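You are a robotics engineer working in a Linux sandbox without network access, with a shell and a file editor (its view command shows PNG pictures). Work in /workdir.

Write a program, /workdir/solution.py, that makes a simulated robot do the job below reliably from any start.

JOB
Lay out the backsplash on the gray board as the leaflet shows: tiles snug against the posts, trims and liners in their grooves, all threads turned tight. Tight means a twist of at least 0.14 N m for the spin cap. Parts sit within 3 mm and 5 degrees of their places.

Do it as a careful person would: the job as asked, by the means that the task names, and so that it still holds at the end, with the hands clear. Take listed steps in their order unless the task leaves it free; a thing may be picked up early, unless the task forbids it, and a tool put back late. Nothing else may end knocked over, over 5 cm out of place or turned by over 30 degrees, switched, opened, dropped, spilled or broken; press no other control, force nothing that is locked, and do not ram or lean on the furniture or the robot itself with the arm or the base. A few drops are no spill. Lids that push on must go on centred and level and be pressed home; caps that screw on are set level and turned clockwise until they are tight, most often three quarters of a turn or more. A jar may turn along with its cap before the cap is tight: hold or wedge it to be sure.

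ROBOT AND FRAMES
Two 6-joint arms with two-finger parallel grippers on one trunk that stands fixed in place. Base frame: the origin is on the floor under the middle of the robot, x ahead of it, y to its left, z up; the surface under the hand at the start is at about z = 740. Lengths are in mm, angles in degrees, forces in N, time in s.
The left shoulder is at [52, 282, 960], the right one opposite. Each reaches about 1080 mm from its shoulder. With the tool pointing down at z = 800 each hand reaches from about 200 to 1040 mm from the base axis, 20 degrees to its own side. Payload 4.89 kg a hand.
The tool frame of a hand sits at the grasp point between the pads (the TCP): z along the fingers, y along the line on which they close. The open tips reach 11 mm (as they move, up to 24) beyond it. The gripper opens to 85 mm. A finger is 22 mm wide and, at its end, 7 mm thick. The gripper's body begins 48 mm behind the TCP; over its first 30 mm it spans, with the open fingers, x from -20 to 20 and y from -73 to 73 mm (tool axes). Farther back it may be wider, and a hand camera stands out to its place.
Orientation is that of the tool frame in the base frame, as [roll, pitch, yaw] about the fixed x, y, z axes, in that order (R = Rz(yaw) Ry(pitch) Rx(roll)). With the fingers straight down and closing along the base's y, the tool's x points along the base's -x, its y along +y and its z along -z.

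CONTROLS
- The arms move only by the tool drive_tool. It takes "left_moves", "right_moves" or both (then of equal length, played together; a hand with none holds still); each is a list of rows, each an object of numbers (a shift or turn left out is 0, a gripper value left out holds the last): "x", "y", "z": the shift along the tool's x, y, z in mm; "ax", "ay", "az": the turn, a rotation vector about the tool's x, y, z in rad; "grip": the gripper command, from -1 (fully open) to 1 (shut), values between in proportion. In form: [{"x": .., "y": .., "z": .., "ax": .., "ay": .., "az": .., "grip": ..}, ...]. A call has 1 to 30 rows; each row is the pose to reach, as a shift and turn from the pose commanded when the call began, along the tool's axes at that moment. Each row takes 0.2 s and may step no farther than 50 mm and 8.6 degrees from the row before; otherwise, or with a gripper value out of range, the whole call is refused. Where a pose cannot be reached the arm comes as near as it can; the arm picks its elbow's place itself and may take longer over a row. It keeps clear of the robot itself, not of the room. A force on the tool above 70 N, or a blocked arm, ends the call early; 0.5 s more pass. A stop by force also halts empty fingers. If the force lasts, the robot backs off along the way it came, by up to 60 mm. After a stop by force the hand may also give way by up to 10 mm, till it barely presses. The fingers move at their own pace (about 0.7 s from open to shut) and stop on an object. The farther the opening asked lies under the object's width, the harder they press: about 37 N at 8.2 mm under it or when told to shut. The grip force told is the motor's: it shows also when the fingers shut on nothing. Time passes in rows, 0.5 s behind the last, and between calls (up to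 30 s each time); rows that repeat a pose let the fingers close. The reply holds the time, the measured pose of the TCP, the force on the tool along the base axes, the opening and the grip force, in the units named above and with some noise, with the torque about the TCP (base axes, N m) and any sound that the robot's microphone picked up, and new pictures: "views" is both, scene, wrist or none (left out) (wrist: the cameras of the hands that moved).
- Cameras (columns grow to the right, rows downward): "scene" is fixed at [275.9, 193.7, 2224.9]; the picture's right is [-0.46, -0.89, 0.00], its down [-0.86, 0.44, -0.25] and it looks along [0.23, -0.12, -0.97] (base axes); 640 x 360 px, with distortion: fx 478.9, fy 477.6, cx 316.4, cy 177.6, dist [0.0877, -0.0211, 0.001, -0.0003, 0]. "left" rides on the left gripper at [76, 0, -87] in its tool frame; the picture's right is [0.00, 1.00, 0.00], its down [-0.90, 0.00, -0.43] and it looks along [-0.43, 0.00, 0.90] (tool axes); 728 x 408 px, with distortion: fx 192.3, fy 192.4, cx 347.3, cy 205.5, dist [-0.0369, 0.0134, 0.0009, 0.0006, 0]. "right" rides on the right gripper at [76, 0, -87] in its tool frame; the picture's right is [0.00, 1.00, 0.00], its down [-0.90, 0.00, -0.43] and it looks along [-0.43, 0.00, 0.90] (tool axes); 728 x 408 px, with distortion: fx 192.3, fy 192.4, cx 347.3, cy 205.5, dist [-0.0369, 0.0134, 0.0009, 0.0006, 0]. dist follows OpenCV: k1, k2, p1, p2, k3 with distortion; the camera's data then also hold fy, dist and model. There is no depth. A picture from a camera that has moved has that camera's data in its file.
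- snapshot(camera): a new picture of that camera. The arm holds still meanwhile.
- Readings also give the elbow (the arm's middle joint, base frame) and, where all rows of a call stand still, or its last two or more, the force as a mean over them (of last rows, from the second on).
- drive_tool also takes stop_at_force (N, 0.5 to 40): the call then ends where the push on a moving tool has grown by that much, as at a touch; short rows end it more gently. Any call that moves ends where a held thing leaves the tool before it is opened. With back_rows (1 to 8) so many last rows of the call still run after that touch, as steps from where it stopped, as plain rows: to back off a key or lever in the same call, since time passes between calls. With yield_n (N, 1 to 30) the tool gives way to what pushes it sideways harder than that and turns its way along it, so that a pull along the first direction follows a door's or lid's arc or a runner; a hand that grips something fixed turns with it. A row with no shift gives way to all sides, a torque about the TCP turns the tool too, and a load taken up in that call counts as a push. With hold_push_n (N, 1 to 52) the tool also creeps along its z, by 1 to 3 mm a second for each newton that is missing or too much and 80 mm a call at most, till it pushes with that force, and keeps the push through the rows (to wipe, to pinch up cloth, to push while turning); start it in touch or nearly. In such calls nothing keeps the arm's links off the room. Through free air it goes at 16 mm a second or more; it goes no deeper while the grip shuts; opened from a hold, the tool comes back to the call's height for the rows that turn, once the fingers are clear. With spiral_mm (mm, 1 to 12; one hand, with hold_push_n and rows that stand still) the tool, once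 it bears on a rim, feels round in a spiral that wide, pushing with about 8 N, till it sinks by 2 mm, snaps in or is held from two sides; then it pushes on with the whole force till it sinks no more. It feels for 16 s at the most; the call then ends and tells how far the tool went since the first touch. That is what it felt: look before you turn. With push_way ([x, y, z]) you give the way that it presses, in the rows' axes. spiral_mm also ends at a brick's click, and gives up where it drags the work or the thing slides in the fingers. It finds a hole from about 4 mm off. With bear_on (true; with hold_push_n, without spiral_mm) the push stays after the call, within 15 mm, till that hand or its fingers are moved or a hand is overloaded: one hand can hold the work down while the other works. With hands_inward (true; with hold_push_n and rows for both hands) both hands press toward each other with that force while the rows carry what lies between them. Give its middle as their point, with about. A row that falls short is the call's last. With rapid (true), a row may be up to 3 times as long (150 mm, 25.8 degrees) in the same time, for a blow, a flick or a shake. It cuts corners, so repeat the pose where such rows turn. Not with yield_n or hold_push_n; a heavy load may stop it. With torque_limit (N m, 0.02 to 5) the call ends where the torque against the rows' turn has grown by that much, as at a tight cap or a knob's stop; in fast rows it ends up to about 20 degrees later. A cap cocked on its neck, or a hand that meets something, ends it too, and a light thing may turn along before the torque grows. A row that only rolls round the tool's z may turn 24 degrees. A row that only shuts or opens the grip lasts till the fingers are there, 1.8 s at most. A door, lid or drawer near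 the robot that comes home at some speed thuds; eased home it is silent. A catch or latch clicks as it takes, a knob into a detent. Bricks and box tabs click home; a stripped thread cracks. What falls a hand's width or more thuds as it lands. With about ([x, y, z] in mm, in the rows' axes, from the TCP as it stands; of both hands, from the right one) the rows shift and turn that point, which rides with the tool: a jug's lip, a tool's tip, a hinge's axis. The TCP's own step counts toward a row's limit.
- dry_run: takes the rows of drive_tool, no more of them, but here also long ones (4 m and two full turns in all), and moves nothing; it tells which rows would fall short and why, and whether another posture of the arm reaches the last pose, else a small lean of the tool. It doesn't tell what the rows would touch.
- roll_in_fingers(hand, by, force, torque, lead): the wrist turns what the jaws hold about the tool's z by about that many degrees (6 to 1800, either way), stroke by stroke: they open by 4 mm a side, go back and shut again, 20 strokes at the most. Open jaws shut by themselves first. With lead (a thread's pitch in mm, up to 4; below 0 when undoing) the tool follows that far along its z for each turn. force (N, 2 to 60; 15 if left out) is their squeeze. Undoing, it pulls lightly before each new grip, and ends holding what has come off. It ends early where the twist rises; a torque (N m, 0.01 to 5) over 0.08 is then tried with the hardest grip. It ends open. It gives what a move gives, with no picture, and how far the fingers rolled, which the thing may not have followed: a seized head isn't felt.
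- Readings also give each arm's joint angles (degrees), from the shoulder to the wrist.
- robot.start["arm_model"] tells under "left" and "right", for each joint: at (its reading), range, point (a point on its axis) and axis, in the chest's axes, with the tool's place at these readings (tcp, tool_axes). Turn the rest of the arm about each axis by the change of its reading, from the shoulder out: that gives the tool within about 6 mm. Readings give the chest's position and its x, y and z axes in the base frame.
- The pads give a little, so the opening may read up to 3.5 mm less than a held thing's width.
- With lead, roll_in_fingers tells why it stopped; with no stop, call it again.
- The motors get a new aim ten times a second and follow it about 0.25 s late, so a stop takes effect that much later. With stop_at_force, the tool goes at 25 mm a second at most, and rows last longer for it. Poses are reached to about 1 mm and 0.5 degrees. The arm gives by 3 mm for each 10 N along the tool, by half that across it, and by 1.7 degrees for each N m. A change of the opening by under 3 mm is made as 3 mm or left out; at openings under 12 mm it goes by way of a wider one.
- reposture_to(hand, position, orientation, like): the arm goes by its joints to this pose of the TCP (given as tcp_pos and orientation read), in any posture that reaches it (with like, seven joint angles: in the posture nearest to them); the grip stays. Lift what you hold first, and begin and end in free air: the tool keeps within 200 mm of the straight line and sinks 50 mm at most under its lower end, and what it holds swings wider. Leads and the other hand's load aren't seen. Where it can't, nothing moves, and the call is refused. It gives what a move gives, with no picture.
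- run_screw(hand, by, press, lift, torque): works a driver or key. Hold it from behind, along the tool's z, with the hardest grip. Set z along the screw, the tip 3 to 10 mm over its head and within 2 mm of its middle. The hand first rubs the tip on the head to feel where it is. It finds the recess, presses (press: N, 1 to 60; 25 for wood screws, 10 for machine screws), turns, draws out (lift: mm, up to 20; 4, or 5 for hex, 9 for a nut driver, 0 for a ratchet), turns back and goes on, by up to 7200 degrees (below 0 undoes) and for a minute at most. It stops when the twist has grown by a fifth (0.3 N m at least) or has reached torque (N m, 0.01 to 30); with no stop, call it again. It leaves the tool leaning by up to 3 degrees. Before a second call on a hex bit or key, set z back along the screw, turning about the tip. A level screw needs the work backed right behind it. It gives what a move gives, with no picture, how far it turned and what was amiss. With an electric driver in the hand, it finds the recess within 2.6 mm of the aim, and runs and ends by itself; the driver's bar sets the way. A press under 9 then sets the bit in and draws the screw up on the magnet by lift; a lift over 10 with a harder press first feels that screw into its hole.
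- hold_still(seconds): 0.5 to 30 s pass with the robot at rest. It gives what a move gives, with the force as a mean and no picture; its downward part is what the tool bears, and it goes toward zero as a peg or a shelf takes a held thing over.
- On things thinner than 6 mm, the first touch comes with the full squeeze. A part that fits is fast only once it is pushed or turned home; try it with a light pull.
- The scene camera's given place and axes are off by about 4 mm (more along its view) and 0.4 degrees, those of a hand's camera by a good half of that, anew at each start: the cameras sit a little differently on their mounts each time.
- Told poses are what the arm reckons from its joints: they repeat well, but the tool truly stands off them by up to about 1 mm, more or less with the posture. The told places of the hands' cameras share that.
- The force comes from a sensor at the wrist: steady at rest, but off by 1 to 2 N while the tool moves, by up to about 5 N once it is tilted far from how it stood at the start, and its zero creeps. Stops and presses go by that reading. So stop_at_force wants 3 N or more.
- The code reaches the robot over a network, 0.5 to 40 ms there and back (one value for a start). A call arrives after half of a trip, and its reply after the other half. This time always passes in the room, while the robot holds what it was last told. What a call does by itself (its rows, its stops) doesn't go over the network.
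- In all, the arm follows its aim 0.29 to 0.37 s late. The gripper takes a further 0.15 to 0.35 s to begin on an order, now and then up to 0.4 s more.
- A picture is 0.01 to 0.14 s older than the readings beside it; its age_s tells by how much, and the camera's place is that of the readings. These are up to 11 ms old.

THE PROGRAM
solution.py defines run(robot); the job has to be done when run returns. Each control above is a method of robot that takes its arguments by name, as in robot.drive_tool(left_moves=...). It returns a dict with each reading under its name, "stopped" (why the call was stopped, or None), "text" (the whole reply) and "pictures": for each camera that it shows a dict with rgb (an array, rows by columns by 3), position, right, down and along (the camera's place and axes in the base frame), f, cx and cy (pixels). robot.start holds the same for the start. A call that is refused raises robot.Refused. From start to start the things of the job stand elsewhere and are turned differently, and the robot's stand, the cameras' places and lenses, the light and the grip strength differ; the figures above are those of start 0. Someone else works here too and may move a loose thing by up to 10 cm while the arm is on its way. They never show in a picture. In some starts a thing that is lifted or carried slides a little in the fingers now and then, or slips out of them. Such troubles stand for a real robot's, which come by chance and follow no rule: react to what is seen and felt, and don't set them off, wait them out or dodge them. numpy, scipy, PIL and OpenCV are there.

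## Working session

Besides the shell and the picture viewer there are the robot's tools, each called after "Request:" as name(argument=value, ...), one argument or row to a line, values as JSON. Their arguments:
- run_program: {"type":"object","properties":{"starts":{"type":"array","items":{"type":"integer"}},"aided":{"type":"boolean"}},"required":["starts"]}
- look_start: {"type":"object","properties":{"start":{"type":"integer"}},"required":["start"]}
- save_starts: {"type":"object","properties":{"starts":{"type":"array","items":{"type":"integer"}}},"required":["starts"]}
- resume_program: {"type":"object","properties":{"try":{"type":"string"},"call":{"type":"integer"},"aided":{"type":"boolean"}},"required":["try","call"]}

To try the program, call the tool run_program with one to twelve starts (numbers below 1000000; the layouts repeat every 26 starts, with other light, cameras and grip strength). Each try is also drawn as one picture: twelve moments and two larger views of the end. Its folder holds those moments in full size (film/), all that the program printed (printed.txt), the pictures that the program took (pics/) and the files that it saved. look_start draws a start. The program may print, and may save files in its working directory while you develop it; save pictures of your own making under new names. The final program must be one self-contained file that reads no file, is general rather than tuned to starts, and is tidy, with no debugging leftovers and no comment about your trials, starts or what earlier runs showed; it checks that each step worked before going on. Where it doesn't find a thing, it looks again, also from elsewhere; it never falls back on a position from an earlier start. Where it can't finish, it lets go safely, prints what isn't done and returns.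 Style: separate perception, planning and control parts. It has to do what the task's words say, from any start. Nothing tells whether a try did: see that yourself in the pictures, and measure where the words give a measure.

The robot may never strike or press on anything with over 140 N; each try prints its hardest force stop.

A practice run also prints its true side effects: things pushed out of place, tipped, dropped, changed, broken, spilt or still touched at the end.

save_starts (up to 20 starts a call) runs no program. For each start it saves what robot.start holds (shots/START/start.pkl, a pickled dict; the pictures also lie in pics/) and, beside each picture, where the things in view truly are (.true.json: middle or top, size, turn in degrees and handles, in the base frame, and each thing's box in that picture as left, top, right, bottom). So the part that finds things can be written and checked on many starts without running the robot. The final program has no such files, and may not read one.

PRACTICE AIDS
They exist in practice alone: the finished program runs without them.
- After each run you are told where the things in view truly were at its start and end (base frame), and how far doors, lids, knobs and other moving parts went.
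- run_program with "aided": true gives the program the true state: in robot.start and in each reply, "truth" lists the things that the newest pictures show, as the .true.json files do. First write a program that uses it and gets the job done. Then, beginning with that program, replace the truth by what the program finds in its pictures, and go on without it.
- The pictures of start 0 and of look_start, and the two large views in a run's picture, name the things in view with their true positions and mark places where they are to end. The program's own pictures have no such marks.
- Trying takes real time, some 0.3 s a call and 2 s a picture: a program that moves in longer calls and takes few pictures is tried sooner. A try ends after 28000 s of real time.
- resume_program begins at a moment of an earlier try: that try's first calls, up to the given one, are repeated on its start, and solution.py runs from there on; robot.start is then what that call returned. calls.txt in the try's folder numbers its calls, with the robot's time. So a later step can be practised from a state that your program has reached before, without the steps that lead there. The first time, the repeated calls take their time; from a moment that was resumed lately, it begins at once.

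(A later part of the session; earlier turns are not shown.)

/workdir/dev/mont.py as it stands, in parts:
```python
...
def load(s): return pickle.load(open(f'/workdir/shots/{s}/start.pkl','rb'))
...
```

```bash
cd /workdir && cat src/a_geom.py
```

```text
"""Lays out the backsplash: posts, two rows of tiles, spin caps, trims and liners.

The file has four parts: geometry, perception, planning and control; run() is at the end.
Lengths are in mm, angles in degrees. A pose is a 4 x 4 matrix in the robot's base frame.
"""
import itertools

import cv2
import numpy as np
from scipy import ndimage
from scipy.spatial.transform import Rotation

# ======================================================================================
# Geometry: poses, the parts, the board and the gripper
# ======================================================================================

TABLE_Z = 740.0
BOARD_THICKNESS = 12.0
RECESS_DEPTH = 3.0
TILE_PITCH = 103.0
UP = np.array([0.0, 0.0, 1.0])


def pose(position=(0, 0, 0), yaw=0.0, rotation=None):
    result = np.eye(4)
    result[:3, :3] = turn('z', yaw) if rotation is None else rotation
    result[:3, 3] = position
    return result


def turn(axes, angles):
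    return Rotation.from_euler(axes, angles, degrees=True).as_matrix()


def inverse(frame):
    return pose(-frame[:3, :3].T @ frame[:3, 3], rotation=frame[:3, :3].T)


def apply(frame, points):
    return np.asarray(points, float) @ frame[:3, :3].T + frame[:3, 3]


def shifted(frame, shift):
    """The frame moved along the base axes."""
    return pose(frame[:3, 3] + shift, rotation=frame[:3, :3])


def nudged(frame, step):
    """The frame shifted along and turned about its own axes."""
    return frame @ pose(step[:3], rotation=Rotation.from_rotvec(step[3:], degrees=True).as_matrix())


def step_between(first, second):
    """The step for which nudged(first, step) is the second frame."""
    relative = inverse(first) @ second
    return np.r_[relative[:3, 3], Rotation.from_matrix(relative[:3, :3]).as_rotvec(degrees=True)]


def yaw_of(frame):
    return np.degrees(np.arctan2(frame[1, 0], frame[0, 0]))


def tilt_of(frame):
    return np.degrees(np.arccos(np.clip(frame[2, 2], -1, 1)))


def wrap(angle, period=360.0):
    return (angle + period / 2) % period - period / 2


def unit(vectors):
    return vectors / np.maximum(np.linalg.norm(vectors, axis=-1, keepdims=True), 1e-9)


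def rectangle(length, width, radius=0.0):
    """The corners of a rectangle, counter-clockwise, rounded if a radius is given."""
    corners = []
    for index, (x, y) in enumerate(((1, 1), (-1, 1), (-1, -1), (1, -1))):
        for angle in np.radians(90 * index + np.linspace(0, 90, 4 if radius else 1)):
            corners.append((x * (length / 2 - radius) + radius * np.cos(angle),
                            y * (width / 2 - radius) + radius * np.sin(angle)))
    return np.array(corners)


def circle(diameter, sides=32):
    angles = np.linspace(0, 2 * np.pi, sides, endpoint=False)
    return diameter / 2 * np.c_[np.cos(angles), np.sin(angles)]


class Prism:
    """A convex outline drawn out along z (or along x, with the outline in y and z)."""

    def __init__(self, outline, low, high, along='z'):
        order = [0, 1, 2] if along == 'z' else [2, 0, 1]
        outline = outline[cv2.convexHull(np.float32(outline), returnPoints=False)[:, 0]]
        count = len(outline)
        side = unit(np.roll(outline, -1, 0) - outline)
        normals = np.vstack([np.c_[side[:, 1], -side[:, 0], np.zeros(count)], -UP, UP])[:, order]
        self.corners = np.vstack([np.c_[outline, np.full(count, z)] for z in (low, high)])[:, order]
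        self.normals = normals
        self.offsets = (normals @ self.corners.T).max(1)
        self.edges = []
        for i in range(count):
            j = (i + 1) % count
            self.edges += [(i, j, i, count), (count + i, count + j, i, count + 1), (j, count + j, i, j)]

    def entry(self, origin, rays):
        """The multiple of each ray at which it enters the prism; infinite where it misses."""
        rate = rays @ self.normals.T
        reach = (self.offsets - self.normals @ origin) / np.where(abs(rate) < 1e-9, 1e-9, rate)
        first = np.where(rate < -1e-9, reach, 0).max(-1)
        last = np.where(rate < -1e-9, np.inf, reach).min(-1)
        return np.where(first < last, first, np.inf)


def box(x, y, z):
    """A prism between the given bounds."""
    return Prism(rectangle(x[1] - x[0], y[1] - y[0]) + [np.mean(x), np.mean(y)], *z)


class Solid:
    """A union of prisms, with points spread along their edges."""

    def __init__(self, prisms, spacing=2.0):
        self.prisms, self.spacing = prisms, spacing
        self.corners = np.vstack([prism.corners for prism in prisms])
        rows = []
        for prism in prisms:
            for start, end, first, second in prism.edges:
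                start, span = prism.corners[start], prism.corners[end] - prism.corners[start]
                count = max(1, round(np.linalg.norm(span) / spacing))
                rows += [(start + span * (k + 0.5) / count, unit(span), prism.normals[first],
                          prism.normals[second]) for k in range(count)]
        self.points, self.tangents, self.first, self.second = np.array(rows).transpose(1, 0, 2)

    def entry(self, frame, origin, rays):
        origin, rays = apply(inverse(frame), origin), rays @ frame[:3, :3]
        return np.min([prism.entry(origin, rays) for prism in self.prisms], axis=0)


class Kind:
    """What is known about one sort of part. Its frame lies in the middle of its underside."""

    def __init__(self, name, colour, prisms, grip_width, grip_height, period, skin=None):
        self.name, self.colour = name, colour
        self.grip_width = grip_width      # the fingers close along the part's y ...
        self.grip_height = grip_height    # ... with their tips this high over its underside
        self.period = period              # it looks the same after this turn about z
        corners = np.vstack([prism.corners for prism in prisms])
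        self.length, self.width, self.height = np.ptp(corners, axis=0)
        spacing = np.clip(self.length / 50, 1.5, 4.0)
        self.solid = Solid(prisms, spacing)
        self.skin = Solid(skin, spacing) if skin else self.solid    # what shows the colour


def tile_kind(colour, glaze):
    outline = rectangle(100, 50, radius=5)
    return Kind(f'{colour} tile', colour, [Prism(outline, 0, 12)], 50, 3, 180,
                skin=[Prism(outline, 12 - glaze, 12)])


def trim_kind(name, length):
    return Kind(name, 'brass', [box((-length / 2, length / 2), (-6, 6), (0, 24))], 12, 16, 180)


POST = Kind('post', 'blue', [box((-17, 17), (-17, 17), (0, 3)), Prism(circle(8, 16), 3, 37),
                             box((-12, 12), (-1.3, 1.3), (3, 14)),
                             box((-1.3, 1.3), (-12, 12), (3, 14))], 8, 17, 90)
CAP = Kind('spin cap', 'red', [Prism(circle(38), 0, 4), Prism(circle(22), 4, 26.5),
                               box((-18, 18), (-2, 2), (4, 24.5))], 22, 8, 180)
TILES = {'teal': tile_kind('teal', 2.0), 'white': tile_kind('white', 0.5),
         'yellow': tile_kind('yellow', 1.5)}
LONG_TRIM = trim_kind('long trim', 409)
SHORT_TRIM = trim_kind('short trim', 103)
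LINER = Kind('liner', 'black', [Prism(np.array(
    [(-8, 0), (8, 0), (8, 19), (6.5, 22.5), (3, 24), (-3, 24), (-6.5, 22.5), (-8, 19)], float),
    -101.5, 101.5, along='x')], 16, 16, 180)
KINDS = [POST, CAP, *TILES.values(), LONG_TRIM, SHORT_TRIM, LINER]

# The board's frame lies in the middle of its top; x runs from the counter edge to the wall cabinet.
BOARD_SIZE = (210.0, 470.0)
BOARD = Solid([Prism(rectangle(*BOARD_SIZE), -BOARD_THICKNESS, 0)], 6.0)
POCKETS_Y = (TILE_PITCH, 0.0, -TILE_PITCH)
RECESSES = [(0, y, 35, 35) for y in POCKETS_Y] + [    # middle x, y and size in x, y
    (-59.5, 0, 13, 410), (61.5, 0, 17, 410), (0, 212.5, 104, 13), (0, -212.5, 104, 13)]

# The leaflet's frame lies on the table under the middle of its lower edge; it leans toward x.
LEAFLET_LEAN = 28.8
LEAFLET = Solid([Prism(np.array([(0, 0), (0, 4), (-143, 264), (-175, 0)], float),
                       -210, 210, along='x')], 8.0)


def tip_reach(gap):
    """How far the finger tips reach beyond the TCP at this opening."""
    return np.sqrt(57 ** 2 - (gap / 2 - 5.5) ** 2) - 32.2


def gripper(gap):
    """The hand in its tool frame, without the camera."""
    tip, inner = tip_reach(gap), gap / 2
    prisms = [box((-20, 20), (-45, 45), (-78, -48)), Prism(circle(84, 12), -160, -70)]
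    for side in (1, -1):
        for half_width, outline in (
                (11, [(inner, tip), (inner, tip - 38), (inner + 8, tip - 38), (inner + 7, tip)]),
                (14, [(inner + 6, tip - 19), (inner + 6, tip - 38), (inner + 19, tip - 48),
                      (inner + 14, tip - 26)]),
                (20, [(inner + 4, tip - 38), (4, -75), (66, -95), (max(66, inner + 33), -55),
                      (inner + 22, tip - 40)])):
            prisms.append(Prism(np.array(outline, float) * [side, 1], -half_width, half_width, along='x'))
    return Solid(prisms, 6.0)
```

```bash
cd /workdir && cat src/b_see.py; cat dev/lib.py dev/t2.py dev/base.py dev/show.py
```

```text
# ======================================================================================
# Perception: pictures, colours, fitting of shapes and finding of things
# ======================================================================================

def ramp(value, zero, one):
    return np.clip((value - zero) / (one - zero), 0, 1)


class Picture:
    """A camera picture with its geometry. Colours are told relative to the table's brown."""

    def __init__(self, data, mount=np.zeros(6), blinds=()):
        self.told = pose(data['position'], rotation=np.c_[data['right'], data['down'], data['along']])
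        self.frame = nudged(self.told, mount)
        self.focus = np.array([data['f'], data.get('fy', data['f'])])
        self.centre = np.array([data['cx'], data['cy']])
        self.distortion = np.array(data.get('dist', np.zeros(5)), float)
        self.blinds = list(blinds)    # (solid, pose) of what hides the view: the robot's hands
        self.rgb = data['rgb'].astype(np.float32)
        self.size = np.array(self.rgb.shape[1::-1])
        red, green, blue = np.log((self.rgb + 8) / (self._table_colour() + 8)).transpose(2, 0, 1)
        self.red, self.blue, self.light = red - green, blue - green, green

    @property
    def eye(self):
        return self.frame[:3, 3]

    def _table_colour(self):
        red, green, blue = self.rgb[::3, ::3].reshape(-1, 3).T + 1
        brown = (abs(np.log(red / green) - 0.32) < 0.15) & (abs(np.log(green / blue) - 0.36) < 0.17)
        if brown.sum() < 100:
            return np.float32([135, 98, 68])
        return np.median(np.c_[red, green, blue][brown], axis=0) - 1

    def project(self, points, frame=None):
        local = apply(inverse(self.frame if frame is None else frame), points)
        x, y = np.moveaxis(np.clip(local[..., :2] / np.maximum(local[..., 2:], 1e-3), -2.5, 2.5), -1, 0)
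        k1, k2, p1, p2, k3 = self.distortion
        r2 = x * x + y * y
        gain = np.maximum(1 + r2 * (k1 + r2 * (k2 + r2 * k3)), 0.7)
        return self.centre + self.focus * np.stack([x * gain + 2 * p1 * x * y + p2 * (r2 + 2 * x * x),
                                                    y * gain + 2 * p2 * x * y + p1 * (r2 + 2 * y * y)], -1)

    def shows(self, points, things=()):
        """Which points lie in the picture and behind neither a hand nor one of the things."""
        pixels = self.project(points)
        seen = ((pixels > 4) & (pixels < self.size - 5)).all(-1)
        for solid, frame in self.blinds + list(things):
            seen[seen] = solid.entry(frame, self.eye, points[seen] - self.eye) >= 1
        return seen

    def sample(self, image, pixels):
        pixels = np.atleast_3d(pixels).astype(np.float32) if pixels.ndim == 3 else pixels[None].astype(np.float32)
        return cv2.remap(image, pixels, None, cv2.INTER_LINEAR, borderMode=cv2.BORDER_REPLICATE)

    def tint(self, colour):
        """An image that is higher on things of this colour than around them."""
        gold = -self.red - self.blue
        return {'blue': lambda: self.blue - 0.3 * self.red,
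                'red': lambda: self.red,
                'teal': lambda: -self.red,
                'white': lambda: np.exp(self.light) / 2,
                'yellow': lambda: gold + 0.3 * self.light,
                'brass': lambda: gold,
                'black': lambda: self.blue - self.red - 0.6 * self.light,
                'gray': lambda: np.exp(self.light) / 1.5,
                'paper': lambda: self.blue - self.red}[colour]()

    def share(self, colour):
        """How surely each pixel has this colour, from 0 to 1."""
        red, blue, light = self.red, self.blue, self.light
        gold = ramp(-red - blue, 0.08, 0.3) * ramp(blue, 0.15, 0.05)
        gray = ramp(blue - red, 0.15, 0.35) * ramp(blue - red, 0.9, 0.7)
        return {'blue': lambda: ramp(blue, 0.38, 0.6) * ramp(red, -0.25, -0.4),
                'red': lambda: ramp(red, 0.25, 0.55) * ramp(blue, -0.5, -0.3),
                'teal': lambda: ramp(red, -0.38, -0.58) * ramp(blue, 0.55, 0.4) * ramp(blue, 0.05, 0.15),
                'white': lambda: gray * ramp(light, 0.25, 0.5),
                'yellow': lambda: gold * ramp(light, 0.1, 0.35),
                'brass': lambda: gold,
                'black': lambda: gray * ramp(light, 0.5, 0.25),
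                'gray': lambda: gray * ramp(light, -0.05, 0.2),
                'table': lambda: ramp(np.hypot(red, blue), 0.25, 0.12)}[colour]()


class Edges:
    """Points on a thing's edges, paired with the places where a picture shows those edges.

    `outward` points across each edge to the side on which the tint is lower.
    """

    def __init__(self, picture, tint, frame, points, tangents, outward, reach, spacing):
        self.picture, self.points = picture, points
        world = apply(frame, points)
        pixels = picture.project(world)
        along = picture.project(world + 0.1 * tangents @ frame[:3, :3].T) - pixels
        across = picture.project(world + 0.1 * outward @ frame[:3, :3].T) - pixels
        self.weights = np.minimum(np.linalg.norm(along, axis=1) * 10 * spacing / 4, 1)
        along = unit(along)
        self.normals = along[:, ::-1] * [1, -1]
        self.normals *= np.where((self.normals * across).sum(1) < 0, -1, 1)[:, None]
        self.pixels, self.strength = pixels, np.zeros(len(points))
        if not len(points):
            return
        steps = np.arange(-reach - 2.5, reach + 2.6, 0.25)
        lines = pixels[:, None] + steps[:, None] * self.normals[:, None]
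        profile = np.mean([picture.sample(tint, lines + k * along[:, None]) for k in (-1, 0, 1)], axis=0)
        fall = -4 * ndimage.gaussian_filter1d(profile, 2.5, axis=1, order=1, mode='nearest')
        peaks = (fall >= np.roll(fall, 1, 1)) & (fall > np.roll(fall, -1, 1)) & (abs(steps) <= reach)
        merit = np.where(peaks, fall * np.exp(-0.5 * (steps / reach) ** 2), -1)
        rows, best = np.arange(len(points)), np.clip(merit.argmax(1), 1, len(steps) - 2)
        before, top, after = (fall[rows, best + k] for k in (-1, 0, 1))
        found = steps[best] + 0.125 * np.clip((after - before) / (2 * top - before - after + 1e-9), -1, 1)
        self.pixels = pixels + found[:, None] * self.normals
        self.strength = np.where(merit[rows, best] > 0, ramp(top, 0.02, 0.05), 0)

    def misfit(self, frame, camera=None):
        """By how many pixels each seen edge lies outside the modelled one."""
        modelled = self.picture.project(apply(frame, self.points), camera)
        return ((self.pixels - modelled) * self.normals).sum(1)


def outline_edges(picture, solid, colour, frame, reach, things=()):
    """The edges between a solid and its background, as far as nothing hides them."""
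    sight = apply(inverse(frame), picture.eye) - solid.points
    rim = ((solid.first * sight).sum(1) > 0) != ((solid.second * sight).sum(1) > 0)
    points, tangents, sight = solid.points[rim], solid.tangents[rim], sight[rim]
    outward = unit(np.cross(tangents, sight))
    outward *= np.sign((outward * (solid.first + solid.second)[rim]).sum(1))[:, None]
    pixel = outward * np.linalg.norm(sight, axis=1, keepdims=True) / picture.focus[0]
    keep = picture.shows(apply(frame, points - pixel), things)
    for distance in (0.3, 2.0):
        beside = apply(frame, points + distance * pixel)
        keep &= picture.shows(beside, things)
        keep &= np.isinf(solid.entry(frame, picture.eye, beside - picture.eye))
    return Edges(picture, picture.tint(colour), frame, points[keep], tangents[keep], outward[keep],
                 reach, solid.spacing)


def board_rims(spacing=5.0):
    """Points, tangents and dark sides along the board's outline and the rims of its recesses."""
    rows = []
    for x, y, *size in RECESSES + [(0, 0, *BOARD_SIZE)]:
        for axis, side in itertools.product((0, 1), (1, -1)):
            normal, tangent, half = side * np.eye(3)[axis], np.eye(3)[1 - axis], size[1 - axis] / 2 - 3
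            dark = normal if tuple(size) == BOARD_SIZE else -normal
            rows += [([x, y, 0] + normal * size[axis] / 2 + tangent * place, tangent, dark)
                     for place in np.linspace(-half, half, max(3, round(2 * half / spacing)))]
    return np.array(rows).transpose(1, 0, 2)


BOARD_RIMS = board_rims()


def board_edges(picture, frame, reach, things=()):
    points, tangents, dark = BOARD_RIMS
    sight = apply(inverse(frame), picture.eye) - points
    distance = np.linalg.norm(sight, axis=1, keepdims=True)
    keep = ((sight * dark).sum(1) < 0.3 * sight[:, 2]) & (distance[:, 0] < 3.5 * sight[:, 2])
    for side in (-2.5, 2.5):
        keep &= picture.shows(apply(frame, points + side * dark * distance / picture.focus[0] + 0.2 * UP), things)
    return Edges(picture, picture.tint('gray'), frame, points[keep], tangents[keep], dark[keep], reach, 5.0)


def robust_solve(misfit, weights, values, spreads, scale, rounds=3):
    """Gauss-Newton on misfit(values), with outliers played down and values drawn toward zero."""
    values = values.copy()
    for _ in range(rounds):
        residual = misfit(values)
        slopes = np.column_stack([(misfit(values + step) - residual) / 0.01
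                                  for step in 0.01 * np.eye(len(values))])
        trust = weights / (1 + (residual / scale) ** 2) ** 2 / scale ** 2
        normal = slopes.T @ (slopes * trust[:, None]) + np.diag(spreads ** -2.0)
        values -= np.linalg.solve(normal, slopes.T @ (trust * residual) + values / spreads ** 2)
    return values


class Fit:
    """The pose that brings a thing's edges onto those in the pictures.

    find_edges(pose, reach) gives a list of Edges; `spreads` tells how far the pose may be
    from `guess` along and about each of its axes; `reaches` are the search widths in pixels.
    """

    def __init__(self, find_edges, guess, spreads, reaches):
        spreads = np.r_[spreads, 0.25]    # the last value is how much blur swells the thing
        values = np.zeros(7)
        self.pose, self.support, self.amount = guess, 0.0, 0.0
        for reach in reaches:
            groups = find_edges(self.pose, reach)
            weights = np.concatenate([group.weights for group in groups])
            strength = np.concatenate([group.strength for group in groups])
            if (weights * strength).sum() < 3:
                self.support = self.amount = 0.0
                return

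            def misfit(trial):
                frame = nudged(guess, trial[:6])
                return np.concatenate([group.misfit(frame) for group in groups]) - trial[6]

            values = robust_solve(misfit, weights * strength, values, spreads, reach / 2)
            self.pose = nudged(guess, values[:6])
            self.amount = (weights * strength * ramp(abs(misfit(values)), 1.3, 0.7)).sum()
            self.support = self.amount / weights.sum()    # the share of the edges that was confirmed


LYING_FLAT = np.array([8, 8, 0.3, 0.05, 0.05, 8])


def fit_part(pictures, kind, guess, spreads=LYING_FLAT, reaches=(5, 3, 2, 1.5), things=()):
    return Fit(lambda frame, reach: [outline_edges(picture, kind.skin, kind.colour, frame, reach, things)
                                     for picture in pictures], guess, spreads, reaches)


def fit_board(picture, guess, spreads=(2, 2, 0.5, 0.1, 0.1, 0.3), reaches=(3, 2, 1.2), things=()):
    return Fit(lambda frame, reach: [board_edges(picture, frame, reach, things)], guess, spreads, reaches)


def calibrate(pictures, board):
    """How a hand's camera really sits on its mount, from views of the board at a known height.

    Returns the step from the told to the true camera frame, and the board's pose.
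    """
    spreads = np.array([20, 20, 0.02, 0.2, 0.2, 3] + [3, 3, 3, 0.4, 0.4, 0.4] + [0.3])
    values = np.zeros(13)
    for reach in (7, 4, 2.5, 1.5, 1.2):
        for picture in pictures:
            picture.frame = nudged(picture.told, values[6:12])
        groups = [board_edges(picture, nudged(board, values[:6]), reach) for picture in pictures]

        def misfit(trial):
            frame = nudged(board, trial[:6])
            return np.concatenate([group.misfit(frame, nudged(group.picture.told, trial[6:12]))
                                   for group in groups]) - trial[12]

        weights = np.concatenate([group.weights * group.strength for group in groups])
        values = robust_solve(misfit, weights, values, spreads, reach / 2)
    support = (weights * (abs(misfit(values)) < 1)).sum() / sum(group.weights.sum() for group in groups)
    return values[6:12], nudged(board, values[:6]), support


class TopView:
    """A picture laid onto a level plane, on a grid whose rows follow x and columns y."""

    def __init__(self, picture, centre, half_size, height, cell):
        self.picture, self.cell = picture, cell
        half = np.ceil(np.broadcast_to(half_size, 2) / cell).astype(int)
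        grid = np.mgrid[-half[0]:half[0] + 1, -half[1]:half[1] + 1].transpose(1, 2, 0) * cell
        self.points = np.dstack([grid + centre[:2], np.full(grid.shape[:2], height)])
        self.pixels = picture.project(self.points)
        self.seen = self.shows()

    def shows(self, things=()):
        coarse = self.picture.shows(self.points[::2, ::2], things)
        return cv2.resize(np.float32(coarse), self.points.shape[1::-1]) > 0.99

    def share(self, colour):
        return self.picture.sample(self.picture.share(colour), self.pixels) * self.seen


def match_rectangle(view, inside, around, size, margin, yaws, count):
    """The best places and yaws for a rectangle that is filled with one map and framed by another."""
    length, width, margin = (max(1, round(value / view.cell)) for value in (*size, margin))
    rows, columns = inside.shape
    side = int(np.hypot(rows, columns)) + 2
    best, best_yaw = np.full(inside.shape, -1, np.float32), np.zeros(inside.shape)
    for yaw in yaws:
        warp = cv2.getRotationMatrix2D(((columns - 1) / 2, (rows - 1) / 2), -yaw, 1)
        warp[:, 2] += [(side - columns) / 2, (side - rows) / 2]
        filled, framed = (cv2.warpAffine(np.float32(image), warp, (side, side)) for image in (inside, around))
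        gap = margin // 2
        inner = (width + 2 * gap | 1, length + 2 * gap | 1)
        outer = (inner[0] + 2 * margin, inner[1] + 2 * margin)
        frame = (cv2.boxFilter(framed, -1, outer, normalize=False)
                 - cv2.boxFilter(framed, -1, inner, normalize=False)) / (np.prod(outer) - np.prod(inner))
        score = cv2.blur(filled, (width | 1, length | 1)) * (0.6 + 0.4 * frame)
        score = cv2.warpAffine(score, warp, (columns, rows), flags=cv2.INTER_LINEAR | cv2.WARP_INVERSE_MAP)
        best_yaw[score > best] = yaw
        best = np.maximum(best, score)
    matches = []
    while len(matches) < count and best.max() > 0.45:
        cell = np.unravel_index(best.argmax(), best.shape)
        frame = pose(view.points[cell], best_yaw[cell])
        matches.append((best[cell], frame))
        local = abs(apply(inverse(frame), view.points))
        best[(local[..., 0] < 0.6 * size[0] + 8) & (local[..., 1] < 0.6 * size[1] + 8)] = -1
    return matches
import glob,pickle,sys,time,json
for f in sorted(glob.glob('/workdir/src/[a-c]_*.py')): exec(compile(open(f).read(),f,'exec'))
np.set_printoptions(precision=2,suppress=True,linewidth=200)
def toolof(r,h): return pose(r[h+'_tcp_pos'],rotation=turn('xyz',r[h+'_orientation']))
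def picof(r,mount=np.zeros(6),h=None):
    h=h or list(r['pictures'])[0]
    return Picture(r['pictures'][h],mount,[(gripper(r[a+'_finger_gap']),toolof(r,a)) for a in('left','right')])
def snap(d,n,**k):
    r=pickle.load(open(f'{d}/snap_{n}.pkl','rb')); return picof(r,**k),r
def save(f,rgb): cv2.imwrite(f,np.ascontiguousarray(np.uint8(np.clip(rgb,0,255))[...,::-1]))
def tile_ims(ims,cols):
    h=max(i.shape[0] for i in ims);w=max(i.shape[1] for i in ims)
    ims=[cv2.copyMakeBorder(np.ascontiguousarray(i),0,h-i.shape[0],0,w-i.shape[1],0) for i in ims]
    while len(ims)%cols: ims.append(np.zeros_like(ims[0]))
    return np.vstack([np.hstack(ims[i:i+cols]) for i in range(0,len(ims),cols)])
from lib import *
ims=[]
for d,n in(('runs/005_start0','left0'),('runs/006_start0','tile_d'),('runs/006_start0','cap_d'),('runs/006_start0','post_d')):
    p,r=snap(d,n);h=list(r['pictures'])[0]
    uv=np.stack(np.meshgrid(np.arange(728.),np.arange(408.)),-1)
    K=np.array([[p.focus[0],0,p.centre[0]],[0,p.focus[1],p.centre[1]],[0,0,1]])
    n_=cv2.undistortPoints(uv.reshape(-1,1,2),K,p.distortion).reshape(-1,2)
    rays=np.c_[n_,np.ones(len(n_))]@p.frame[:3,:3].T
    m=np.isfinite(gripper(r[h+'_finger_gap']).entry(toolof(r,h),p.eye,rays)).reshape(408,728)
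    im=p.rgb*1.5;e=m^ndimage.binary_erosion(m);im[e]=(0,255,0);ims.append(im[::-1,::-1][:260])
save('tmp/a.png',tile_ims(ims,2))
for h in('left','right'):
    for sel in([0,1,2,3,4,5],[0,1,2,5],[0,3,4]):
        ps=[snap('runs/005_start0',f'{h}{k}')[0] for k in sel];t=time.time()
        m,b,s=calibrate(ps,pose([682,35,752],1));print(h,m,step_between(np.eye(4),b),s,time.time()-t)
import numpy as np, cv2, pickle
from scipy.spatial.transform import Rotation as Rot
np.set_printoptions(precision=2,suppress=True,linewidth=200)
def rpy(o): return Rot.from_euler('xyz',o,degrees=True).as_matrix()
DOWN=np.diag([-1.,1,-1])
def Rz(a): return Rot.from_euler('z',a,degrees=True).as_matrix()
def Ry(a): return Rot.from_euler('y',a,degrees=True).as_matrix()
def Rx(a): return Rot.from_euler('x',a,degrees=True).as_matrix()
def G(w): return float(np.clip(1-2*w/85,-1,1))
class B:
    def __init__(s,robot):
        s.r=robot; s.last=dict(robot.start); s.n=0
        s.cmd={h:s.pose(h) for h in('left','right')}
    def pose(s,h): return np.array(s.last[h+'_tcp_pos']),rpy(s.last[h+'_orientation'])
    def upd(s,r):
        s.last.update(r); return r
    def rep(s,h,tag):
        r=s.last;p,R=s.pose(h);pc,Rc=s.cmd[h]
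        print(tag,h[0],p,'err',p-pc,np.degrees(Rot.from_matrix(R@Rc.T).as_rotvec()),'F',r[h+'_wrist_force'],'T',r[h+'_wrist_torque'],'gap',r[h+'_finger_gap'],r[h+'_grip_force'],r['stopped'] or '',r['time_s'])
    def move(s,h,p,R=None,step=45,grip=None,hold=1,tag='mv',**kw):
        p0,R0=s.cmd[h]; p=np.array(p,float)
        if R is None: R=R0
        d=R0.T@(p-p0); rv=Rot.from_matrix(R0.T@R).as_rotvec()
        n=int(max(1,np.ceil(np.linalg.norm(d)/step),np.ceil(np.degrees(np.linalg.norm(rv))/8)))
        rows=[]
        for i in list(range(1,n+1))+[n]*hold:
            t=i/n
            row=dict(zip(('x','y','z','ax','ay','az'),map(float,np.r_[d*t,rv*t])))
            if grip is not None: row['grip']=grip
            rows.append(row)
        r=s.upd(s.r.drive_tool(**{h+'_moves':rows[:30]},**kw))
        t=min(1,30/n); s.cmd[h]=(p0+R0@d*t,R0@Rot.from_rotvec(rv*t).as_matrix())
        if t<1 and not r['stopped']: return s.move(h,p,R,step,grip,hold,tag,**kw)
        if r['stopped']: s.cmd[h]=s.pose(h)
        s.rep(h,tag)
        return r
    def rel(s,h,d,**kw): return s.move(h,s.cmd[h][0]+d,**kw)
    def grip(s,h,w): return s.rel(h,[0,0,0],grip=G(w),hold=0,tag=f'grip{w}')
    def snap(s,c,name=None):
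        r=s.upd(s.r.snapshot(camera=c)); p=r['pictures'][c]
        s.n+=1
        pickle.dump(r,open(f'snap_{name or s.n}.pkl','wb'))
        return p
import sys,cv2,numpy as np
# usage: show.py out scale cols files...
out,sc,cols=sys.argv[1],float(sys.argv[2]),int(sys.argv[3])
ims=[]
for f in sys.argv[4:]:
    crop=None
    if ':' in f: f,c=f.split(':'); crop=list(map(int,c.split(',')))
    im=cv2.imread(f)
    if crop: im=im[crop[1]:crop[3],crop[0]:crop[2]]
    if 'scene' not in f and 'tmp/' not in f and 'film' not in f: im=im[::-1,::-1]
    im=cv2.resize(im,None,fx=sc,fy=sc,interpolation=cv2.INTER_CUBIC if sc>=1 else cv2.INTER_AREA)
    cv2.putText(im,f.split('/')[-1][:-4],(3,14),0,0.5,(0,255,255),1)
    ims.append(im)
h=max(i.shape[0] for i in ims);w=max(i.shape[1] for i in ims)
ims=[cv2.copyMakeBorder(i,0,h-i.shape[0],0,w-i.shape[1],0) for i in ims]
while len(ims)%cols: ims.append(np.zeros_like(ims[0]))
cv2.imwrite(out,np.vstack([np.hstack(ims[i:i+cols]) for i in range(0,len(ims),cols)]))
```

```bash
cd /workdir && python3 -c "
import pickle
r=pickle.load(open('runs/006_start0/snap_tile_d.pkl','rb'))
for k,v in r.items():
    if k=='pictures':
        for c,p in v.items(): print(c,{a:(b if a!='rgb' else b.shape) for a,b in p.items()})
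    elif k=='truth': print(k,v[:3] if isinstance(v,list) else str(v)[:800])
    else: print(k,str(v)[:300])
"; ls runs/006_start0 runs/005_start0 runs/008_start26; cat runs/006_start0/printed.txt | head -60
```

```text
stopped None
text taken
taken 
truth [{'name': 'leveling post', 'centre': [655.0, 513.0, 758.0], 'size': [34.0, 34.0, 37.0], 'yaw': -71.0, 'tilt': 0, 'foot_top_z': [740.0, 777.0]}, {'name': 'leveling post', 'centre': [734.0, 496.0, 758.0], 'size': [34.0, 34.0, 37.0], 'yaw': 127.0, 'tilt': 0, 'foot_top_z': [740.0, 777.0]}, {'name': 'leveling post', 'centre': [819.0, 488.0, 758.0], 'size': [34.0, 34.0, 37.0], 'yaw': -54.0, 'tilt': 0, 'foot_top_z': [740.0, 777.0]}]
left {'position': array([425. , 225.3, 881.9]), 'right': array([-3.587e-01,  9.334e-01, -5.000e-04]), 'down': array([0.8428, 0.3241, 0.4299]), 'along': array([ 0.4015,  0.1538, -0.9029]), 'f': 192.3, 'cx': 347.3, 'cy': 205.5, 'fy': 192.4, 'dist': array([-0.0369,  0.0134,  0.0009,  0.0006,  0.    ]), 'model': 'radial', 'age_s': 0.04, 'rgb': (408, 728, 3)}
runs/005_start0:
calls.txt
film
film.png
pics
printed.txt
snap_left0.pkl
snap_left1.pkl
snap_left2.pkl
snap_left3.pkl
snap_left4.pkl
snap_left5.pkl
snap_left6.pkl
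snap_right0.pkl
snap_right1.pkl
snap_right2.pkl
snap_right3.pkl
snap_right4.pkl
snap_right5.pkl
snap_right6.pkl
solution.py

runs/006_start0:
calls.txt
film
film.png
pics
printed.txt
snap_cap_a.pkl
snap_cap_b.pkl
snap_cap_c.pkl
snap_cap_d.pkl
snap_cap_s.pkl
snap_liner_a.pkl
snap_liner_b.pkl
snap_liner_c.pkl
snap_liner_d.pkl
snap_liner_s.pkl
snap_long_a.pkl
snap_long_b.pkl
snap_long_c.pkl
snap_long_d.pkl
snap_post_a.pkl
snap_post_b.pkl
snap_post_c.pkl
snap_post_d.pkl
snap_post_s.pkl
snap_tile_a.pkl
snap_tile_b.pkl
snap_tile_c.pkl
snap_tile_d.pkl
snap_trim_a.pkl
snap_trim_b.pkl
snap_trim_c.pkl
snap_trim_d.pkl
snap_trim_s.pkl
solution.py

runs/008_start26:
calls.txt
film
film.png
pics
printed.txt
snap_leaf.pkl
snap_mid.pkl
snap_sv0.pkl
snap_sv1.pkl
snap_sv2.pkl
snap_sv3.pkl
snap_sv4.pkl
snap_sv5.pkl
solution.py
[]
mv l [599.4 511.6 850.4] err [-0.6 -0.4  0.4] [-0.1 -0.1 -0. ] F [-0.2, 0.0, -0.3] T [-0.01, -0.03, 0.0] gap 85.2 0.0  2.3
mv l [679.9 512.2 810.6] err [-0.1  0.2  0.6] [ 0.15 -0.1   0.23] F [-2.7, 0.0, -0.2] T [-0.05, -0.31, 0.03] gap 85.2 0.0  4.4
mv l [659.7 512.1 850. ] err [-0.3  0.1  0. ] [ 0.08 -0.1   0.16] F [-2.1, 0.3, -0.9] T [-0.06, -0.31, -0.01] gap 85.2 0.1  5.5
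mv l [660.2 511.2 880.3] err [ 0.2 -0.8  0.3] [ 0.  -0.2  0.2] F [0.0, 0.0, -0.8] T [-0.01, 0.0, -0.01] gap 85.2 0.0  7.6
mv l [655.5 512.  880.4] err [0.5 0.  0.4] [ 0.03 -0.09  0.  ] F [0.4, 0.0, -0.6] T [0.0, 0.06, 0.0] gap 40.5 0.0  9.8
mv l [655.1 511.8 820.3] err [ 0.1 -0.2  0.3] [ 0.03 -0.09  0.  ] F [0.4, -0.2, 0.0] T [0.03, 0.05, 0.0] gap 40.5 0.1  11.1
mv l [655.1 512.  783.2] err [0.1  0.   0.42] [ 0.03 -0.09  0.  ] F [0.9, -0.2, 0.1] T [0.02, 0.14, 0.01] gap 40.5 0.1  12.8
grip0 l [655.1 512.  783.2] err [0.1  0.   0.42] [ 0.03 -0.09  0.  ] F [1.1, -0.4, 0.6] T [0.05, 0.16, 0.01] gap 7.5 37.2  14.3
mv l [655.1 511.8 813.1] err [ 0.1  -0.2   0.32] [ 0.03 -0.09  0.  ] F [0.9, -0.6, -0.4] T [0.08, 0.13, -0.02] gap 7.5 36.9  15.4
[{'name': 'leveling post', 'centre': [655.0, 513.0, 789.0], 'size': [34.0, 34.0, 37.0], 'yaw': -70.0, 'tilt': 0, 'foot_top_z': [770.0, 807.0]}]
mv l [655.1 511.8 783.3] err [ 0.1  -0.2   0.52] [ 0.03 -0.09  0.  ] F [0.3, -0.4, 0.2] T [0.05, 0.06, 0.0] gap 7.5 36.5  16.9
grip40 l [655.1 511.8 783.3] err [ 0.1  -0.2   0.52] [ 0.03 -0.09  0.  ] F [0.5, -0.8, 0.0] T [0.12, 0.07, 0.01] gap 40.0 0.0  18.4
mv l [655.  511.9 880.8] err [ 0.  -0.1  0.8] [ 0.03 -0.09  0.  ] F [0.0, -0.2, -0.9] T [0.03, -0.01, -0.01] gap 40.0 0.0  19.9
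mv l [495.9 252.8 880.5] err [-0.1 -0.2  0.5] [ 0.07 -0.19  0.1 ] F [0.9, -0.1, 0.0] T [0.01, 0.14, 0.0] gap 70.0 0.0  22.2
mv l [496.4 252.9 819.9] err [ 0.4 -0.1 -0.1] [0.06 0.13 0.1 ] F [-0.6, 0.4, -0.2] T [-0.07, -0.09, 0.01] gap 70.0 0.1  23.5
mv l [496.2 253.  765.1] err [0.2  0.   0.74] [0.  0.  0.1] F [0.3, 0.0, -0.2] T [-0.01, 0.05, 0.0] gap 70.0 0.1  25.6
grip0 l [496.1 253.  765.1] err [0.1  0.   0.74] [0.  0.  0.1] F [-0.5, -0.8, -1.2] T [0.1, -0.05, 0.0] gap 50.0 36.5  27.8
mv l [496.3 253.2 794.6] err [0.3  0.2  0.24] [0.  0.  0.1] F [0.7, -0.5, -2.3] T [0.07, 0.1, 0.0] gap 50.0 36.7  28.9
[{'name': 'white glazed tile', 'centre': [496.0, 254.0, 776.0], 'size': [100.0, 50.0, 12.0], 'yaw': 21.0, 'tilt': 0, 'foot_top_z': [770.0, 782.0]}]
mv l [496.2 253.2 765. ] err [0.2  0.2  0.64] [ 0.  0. -0.] F [0.3, -0.1, -0.1] T [0.01, 0.02, 0.01] gap 50.0 36.2  30.4
grip70 l [496.2 253.2 765. ] err [0.2  0.2  0.64] [ 0.  0. -0.] F [-0.2, -0.1, 0.0] T [0.01, -0.02, 0.0] gap 70.5 0.1  31.7
mv l [496.2 253.2 880.1] err [0.2 0.2 0.1] [-0.  -0.   0.1] F [0.2, -0.4, -0.5] T [0.06, 0.05, -0.02] gap 70.5 0.2  33.2
mv l [930.2 452.8 879.8] err [ 0.2 -0.2 -0.2] [-0.22  0.06  0.2 ] F [-0.2, -0.6, -0.1] T [0.07, -0.02, -0.01] gap 40.5 0.1  36.3
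mv l [930.  453.  820.2] err [0.  0.  0.2] [-0.2  -0.04  0.2 ] F [-0.4, -0.4, -0.5] T [0.06, -0.05, 0.0] gap 40.5 0.1  37.6
mv l [930.1 452.8 781. ] err [ 0.1 -0.2  0.2] [-0.2  -0.04  0.2 ] F [-0.1, -0.5, -0.2] T [0.06, 0.0, -0.01] gap 40.5 0.1  39.3
grip0 l [930.1 452.8 781. ] err [ 0.1 -0.2  0.2] [-0.2  -0.04  0.2 ] F [-0.3, -0.6, 0.4] T [0.08, 0.03, -0.01] gap 12.5 36.9  40.8
mv l [930.3 453.2 810.9] err [0.3 0.2 0.1] [-0.2  -0.04  0.2 ] F [-0.3, 0.2, -1.4] T [-0.04, -0.04, -0.01] gap 12.0 37.1  41.9
[{'name': 'short end trim', 'centre': [929.0, 454.0, 782.0], 'size': [103.0, 12.0, 24.0], 'yaw': -168.0, 'tilt': 4, 'foot_top_z': [770.0, 794.0]}]
mv l [930.2 453.3 781.5] err [0.2 0.3 0.7] [-0.2  -0.04  0.2 ] F [0.7, 0.2, -0.2] T [-0.03, 0.09, 0.0] gap 12.0 36.9  43.4
grip40 l [930.2 453.3 781.5] err [0.2 0.3 0.7] [-0.2  -0.04  0.2 ] F [0.7, 0.2, 0.4] T [-0.02, 0.09, 0.01] gap 40.0 0.0  44.7
mv l [930.1 453.4 880.6] err [0.1 0.4 0.6] [-0.17 -0.14  0.2 ] F [0.1, -0.6, -0.2] T [0.08, 0.03, -0.01] gap 40.0 0.0  46.2
mv l [859.9 439.6 870.5] err [-0.1 -0.4  0.5] [-0.2 -0.1  0.1] F [0.6, 0.2, -0.1] T [-0.03, 0.08, 0.0] gap 40.0 0.0  47.5
mv l [869.5 439.6 820.8] err [-0.5 -0.4  0.8] [-0.   0.3  0.2] F [-2.5, 0.6, -1.4] T [-0.1, -0.38, -0.03] gap 40.0 0.0  49.4
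mv l [860.2 440.2 880.6] err [0.2 0.2 0.6] [-0.   0.2  0.2] F [-1.9, 0.1, -1.1] T [-0.05, -0.3, 0.01] gap 40.0 0.0  50.7
mv l [700.1 399.5 951. ] err [ 0.1 -0.5  1. ] [ 0.1 -0.1  0.2] F [0.6, -0.2, -0.4] T [0.03, 0.1, -0.01] gap 40.0 0.0  52.6
mv r [ 400.1 -208.1  850.1] err [ 0.1 -0.1  0.1] [-0.  -0.   0.1] F [0.0, -0.3, 0.3] T [0.03, 0.0, -0.02] gap 85.2 0.0  54.7
mv r [ 435.4 -208.1  810.2] err [ 0.4 -0.1  0.2] [-0.08 -0.1   0.14] F [0.6, 0.0, -2.2] T [-0.01, -0.19, 0.0] gap 85.2 0.1  56.6
mv r [ 419.7 -208.2  850.3] err [-0.3 -0.2  0.3] [-0.08 -0.1   0.14] F [0.8, -0.1, -2.7] T [0.03, -0.2, 0.0] gap 85.2 0.0  57.7
mv r [ 420.1 -207.9  880.4] err [0.1 0.1 0.4] [ 0.   0.2 -0. ] F [-0.1, -0.5, -0.3] T [0.07, 0.01, -0.03] gap 85.2 0.1  59.6
mv r [ 410.  -207.5  880. ] err [0.  0.5 0. ] [-0.21  0.09 -0.  ] F [0.3, -0.3, 0.2] T [0.05, 0.05, -0.02] gap 50.5 0.0  62.9
mv r [ 410.1 -208.3  820.5] err [ 0.1 -0.3  0.5] [-0.21  0.09 -0.  ] F [0.0, -0.4, 0.4] T [0.05, 0.01, -0.01] gap 50.5 0.1  64.2
mv r [ 410.  -207.8  774.7] err [0.   0.2  0.17] [-0.11  0.09 -0.  ] F [0.1, -0.2, 0.3] T [0.02, 0.01, 0.02] gap 50.5 0.1  66.1
grip0 r [ 410.  -207.8  774.8] err [0.   0.2  0.27] [-0.11  0.09 -0.  ] F [0.2, -0.2, 0.8] T [0.05, 0.01, -0.01] gap 22.0 37.4  68.3
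mv r [ 409.5 -207.9  804.4] err [-0.5   0.1  -0.13] [-0.11  0.09 -0.  ] F [0.5, 0.0, -0.3] T [-0.01, 0.08, -0.02] gap 22.0 36.5  69.4
[{'name': 'spin cap', 'centre': [410.0, -208.0, 783.0], 'size': [38.0, 38.0, 27.0], 'yaw': 94.0, 'tilt': 0, 'foot_top_z': [770.0, 797.0]}]
mv r [ 409.8 -207.9  775. ] err [-0.2   0.1   0.47] [-0.1  -0.01  0.  ] F [0.3, -0.2, 0.6] T [0.03, 0.06, -0.01] gap 22.0 37.0  70.9
grip50 r [ 409.8 -207.9  775. ] err [-0.2   0.1   0.47] [-0.1  -0.01  0.  ] F [0.3, -0.5, 0.9] T [0.07, 0.05, -0.01] gap 49.5 0.1  72.2
mv r [ 409.8 -207.9  880.7] err [-0.2  0.1  0.7] [-0.1  -0.01  0.  ] F [-0.1, -0.1, -0.1] T [-0.01, -0.02, -0.01] gap 49.5 0.1  73.7
mv r [ 799.7 -150.1  899.8] err [-0.3 -0.1 -0.2] [ 0.3 -0.  -0. ] F [-0.4, -0.3, 0.4] T [0.03, -0.07, -0.01] gap 49.5 0.0  77.0
mv r [900.8 -96.1 880.3] err [-0.2 -0.1  0.3] [-0.06  0.21 -0.2 ] F [-0.3, -0.4, 0.1] T [0.02, -0.07, -0.01] gap 39.5 0.0  80.0
mv r [901.  -96.2 820.2] err [ 0.  -0.2  0.2] [-0.06  0.21 -0.3 ] F [0.3, -0.3, 0.6] T [0.03, 0.03, -0.01] gap 39.5 0.1  81.3
mv r [900.9 -96.4 781.1] err [-0.1  -0.4   0.35] [-0.08  0.12 -0.3 ] F [-0.1, 0.4, 0.6] T [-0.08, -0.01, -0.02] gap 39.5 0.1  83.1
grip0 r [900.9 -96.4 781.2] err [-0.1  -0.4   0.45] [-0.06  0.21 -0.2 ] F [-0.1, 0.2, 0.8] T [-0.05, -0.01, 0.02] gap 16.0 37.0  84.6
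mv r [901.3 -96.1 811.1] err [ 0.3  -0.1   0.35] [-0.08  0.12 -0.3 ] F [-0.1, -0.2, -1.8] T [0.01, -0.02, -0.03] gap 16.0 37.1  85.7
[{'name': 'pencil liner', 'centre': [902.0, -96.0, 782.0], 'size': [203.0, 16.0, 24.0], 'yaw': -100.0, 'tilt': 0, 'foot_top_z': [770.0, 794.0]}]
mv r [901.1 -96.1 780.8] err [ 0.1  -0.1   0.05] [-0.08  0.12 -0.3 ] F [0.0, -0.1, -0.3] T [0.04, -0.01, -0.01] gap 16.0 36.6  87.2
grip40 r [901.1 -96.  780.8] err [0.1  0.   0.05] [-0.08  0.12 -0.3 ] F [0.0, -0.4, 0.8] T [0.03, -0.01, -0.01] gap 40.5 0.1  88.5
mv r [901.5 -96.  880. ] err [0.5 0.  0. ] [-0.08  0.12 -0.3 ] F [-0.1, -0.2, 0.5] T [-0.01, -0.03, -0.02] gap 40.5 0.0  90.0
mv r [ 880.4 -230.3  880. ] err [ 0.4 -0.3  0. ] [ 0.02  0.1  -0.3 ] F [0.1, 0.3, 0.7] T [-0.05, 0.03, -0.01] gap 40.5 0.2  91.7
```

View /workdir/start0/pics/000_scene.png

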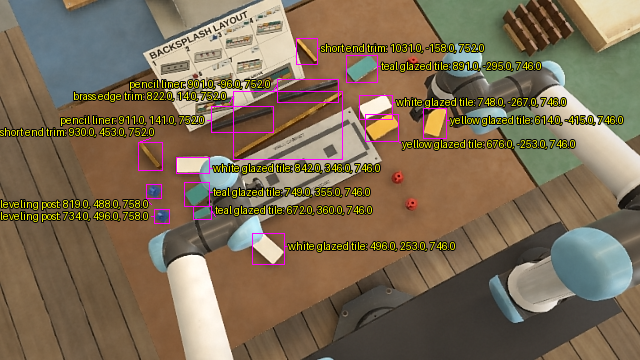

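```bash
cd /workdir && python3 - <<'E'
import pickle,glob
seen={}
for f in sorted(glob.glob('runs/006_start0/snap_*_a.pkl')+glob.glob('runs/005_start0/snap_*.pkl')):
    r=pickle.load(open(f,'rb'))
    for t in r.get('truth',[]): seen[(t['name'],round(t['centre'][0]/10),round(t['centre'][1]/10))]=t
for k in sorted(seen): print(seen[k])
E
cat runs/006_start0/calls.txt | head -5; cat runs/005_start0/printed.txt | tail -20
```

```text
{'name': 'brass edge trim', 'centre': [822.0, 14.0, 752.0], 'size': [409.0, 12.0, 24.0], 'yaw': -85.0, 'tilt': 0, 'foot_top_z': [740.0, 764.0]}
{'name': 'leveling post', 'centre': [655.0, 513.0, 758.0], 'size': [34.0, 34.0, 37.0], 'yaw': -71.0, 'tilt': 0, 'foot_top_z': [740.0, 777.0]}
{'name': 'leveling post', 'centre': [734.0, 496.0, 758.0], 'size': [34.0, 34.0, 37.0], 'yaw': 127.0, 'tilt': 0, 'foot_top_z': [740.0, 777.0]}
{'name': 'leveling post', 'centre': [819.0, 488.0, 758.0], 'size': [34.0, 34.0, 37.0], 'yaw': -54.0, 'tilt': 0, 'foot_top_z': [740.0, 777.0]}
{'name': 'pencil liner', 'centre': [901.0, -96.0, 752.0], 'size': [203.0, 16.0, 24.0], 'yaw': -100.0, 'tilt': 0, 'foot_top_z': [740.0, 764.0]}
{'name': 'pencil liner', 'centre': [911.0, 141.0, 752.0], 'size': [203.0, 16.0, 24.0], 'yaw': -99.0, 'tilt': 0, 'foot_top_z': [740.0, 764.0]}
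{'name': 'short end trim', 'centre': [930.0, 453.0, 752.0], 'size': [103.0, 12.0, 24.0], 'yaw': -168.0, 'tilt': 0, 'foot_top_z': [740.0, 764.0]}
{'name': 'short end trim', 'centre': [1031.0, -158.0, 752.0], 'size': [103.0, 12.0, 24.0], 'yaw': 11.0, 'tilt': 0, 'foot_top_z': [740.0, 764.0]}
{'name': 'spin cap', 'centre': [410.0, -208.0, 753.0], 'size': [38.0, 38.0, 27.0], 'yaw': 94.0, 'tilt': 0, 'foot_top_z': [740.0, 767.0]}
{'name': 'teal glazed tile', 'centre': [672.0, 360.0, 746.0], 'size': [100.0, 50.0, 12.0], 'yaw': -90.0, 'tilt': 0, 'foot_top_z': [740.0, 752.0]}
{'name': 'teal glazed tile', 'centre': [749.0, 355.0, 746.0], 'size': [100.0, 50.0, 12.0], 'yaw': -82.0, 'tilt': 0, 'foot_top_z': [740.0, 752.0]}
{'name': 'teal glazed tile', 'centre': [891.0, -295.0, 746.0], 'size': [100.0, 50.0, 12.0], 'yaw': -82.0, 'tilt': 0, 'foot_top_z': [740.0, 752.0]}
{'name': 'white glazed tile', 'centre': [496.0, 254.0, 746.0], 'size': [100.0, 50.0, 12.0], 'yaw': 21.0, 'tilt': 0, 'foot_top_z': [740.0, 752.0]}
{'name': 'white glazed tile', 'centre': [748.0, -267.0, 746.0], 'size': [100.0, 50.0, 12.0], 'yaw': 88.0, 'tilt': 0, 'foot_top_z': [740.0, 752.0]}
{'name': 'white glazed tile', 'centre': [842.0, 346.0, 746.0], 'size': [100.0, 50.0, 12.0], 'yaw': 64.0, 'tilt': 0, 'foot_top_z': [740.0, 752.0]}
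{'name': 'yellow glazed tile', 'centre': [614.0, -415.0, 746.0], 'size': [100.0, 50.0, 12.0], 'yaw': 134.0, 'tilt': 0, 'foot_top_z': [740.0, 752.0]}
{'name': 'yellow glazed tile', 'centre': [676.0, -253.0, 746.0], 'size': [100.0, 50.0, 12.0], 'yaw': -85.0, 'tilt': 0, 'foot_top_z': [740.0, 752.0]}
1 2.3 s drive_tool
2 4.4 s drive_tool
3 4.4 s snapshot
4 5.5 s drive_tool
5 7.6 s drive_tool
table l [529.7  87.4 764.2] err [0. 0. 0.] [0. 0. 0.] F [0.5, 1.2, 0.4] T [-0.17, 0.07, 0.01] gap 0.0 26.9 stopped in row 13 (left hand): the force on the tool changed by as much as was asked; the commanded pose now lies on the row's line, as far along as the tool got 105.2
  rest l [529.7  87.4 764.2] err [0. 0. 0.] [ 0.  -0.1 -0. ] F [0.2, 0.7, 0.5] T [-0.09, 0.03, 0.0] gap 0.0 26.9  106.5
  up l [529.4  87.2 788.9] err [-0.3 -0.2 -0.3] [ 0.  -0.1 -0. ] F [-0.2, 0.1, 0.3] T [-0.02, -0.02, -0.01] gap 0.0 27.0  107.6
grip85 l [529.3  87.2 789. ] err [-0.4 -0.2 -0.2] [ 0.  -0.1 -0. ] F [-0.1, 0.4, 0.2] T [-0.06, -0.02, -0.01] gap 85.2 0.1  109.3
mv l [690.2  36.8 899.4] err [ 0.2 -1.2 -0.6] [ 0.3 -0.  -0.2] F [-0.6, 0.1, -0.1] T [-0.02, -0.09, -0.01] gap 85.2 0.1  111.5
mv l [689.7  97.2 829.9] err [-0.3 -0.8 -0.1] [ 0.4 -0.1 -0.2] F [1.0, -0.2, -0.1] T [0.03, 0.15, 0.01] gap 85.2 0.1  113.0
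mv l [689.6 -23.3 828.7] err [-0.4 -1.3 -1.3] [ 0.4 -0.1 -0.4] F [0.7, 1.0, -0.4] T [-0.12, 0.12, 0.0] gap 85.2 0.0  116.3
mv l [689.6 -22.9 919.4] err [-0.4 -0.9 -0.6] [ 0.4 -0.1 -0.4] F [0.5, 0.8, 0.2] T [-0.13, 0.08, -0.03] gap 85.2 0.0  117.8
mv l [689.9  97.  920. ] err [-0.1 -1.   0. ] [ 0.2 -0.2 -0. ] F [0.2, -0.1, 0.6] T [0.01, 0.02, 0.0] gap 85.2 0.1  123.3
mv l [689.8  96.8 829.5] err [-0.2 -1.2 -0.5] [ 0.2 -0.2 -0. ] F [0.4, 0.9, 0.3] T [-0.12, 0.07, 0.0] gap 85.2 0.0  124.8
mv l [689.2 -23.  849.9] err [-0.8 -1.  -0.1] [ 0.19 -0.   -0.27] F [1.5, -0.4, 0.4] T [0.07, 0.2, -0.04] gap 85.2 0.1  128.1
mv l [ 560.8  418.7 1001.1] err [ 0.8 -1.3  1.1] [ 0.3  0.1 -0.1] F [0.8, -0.1, -0.1] T [0.02, 0.11, 0.0] gap 85.2 0.0  131.2
mv r [689.   39.  899.7] err [-1.   1.  -0.3] [-0.   0.1  0.1] F [-0.1, -0.1, 0.7] T [-0.03, -0.02, -0.02] gap 85.2 0.0  134.3
mv r [688.8  99.  830.1] err [-1.2  1.   0.1] [-0.   0.1  0.1] F [0.3, 0.1, 0.8] T [-0.04, 0.03, -0.02] gap 85.2 0.1  135.8
mv r [689.2 -21.3 830.1] err [-0.8  0.7  0.1] [0.1 0.  0.3] F [0.2, 0.6, 0.5] T [-0.09, 0.02, -0.02] gap 85.2 0.1  139.2
mv r [689. -21. 920.] err [-1.  1.  0.] [0.1 0.  0.2] F [0.1, 0.2, 0.0] T [-0.07, 0.0, -0.01] gap 85.2 0.0  140.5
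mv r [689.3  98.7 920.1] err [-0.7  0.7  0.1] [-0.1 -0.   0.2] F [0.3, -0.1, 0.3] T [0.0, 0.02, 0.0] gap 85.2 0.2  146.0
mv r [689.   98.4 829.5] err [-1.   0.4 -0.5] [-0.1 -0.   0.3] F [0.3, 0.1, 0.8] T [-0.04, 0.05, -0.01] gap 85.2 0.0  147.3
mv r [689.  -21.8 849.9] err [-1.   0.2 -0.1] [-0.09  0.1   0.03] F [-0.2, 0.4, 1.6] T [-0.07, -0.1, 0.02] gap 85.2 0.1  150.6
mv r [ 559.3 -419.7  999.9] err [-0.7  0.3 -0.1] [-0.   0.2  0. ] F [0.3, 0.6, 0.4] T [-0.11, 0.04, -0.01] gap 85.2 0.0  153.5
```

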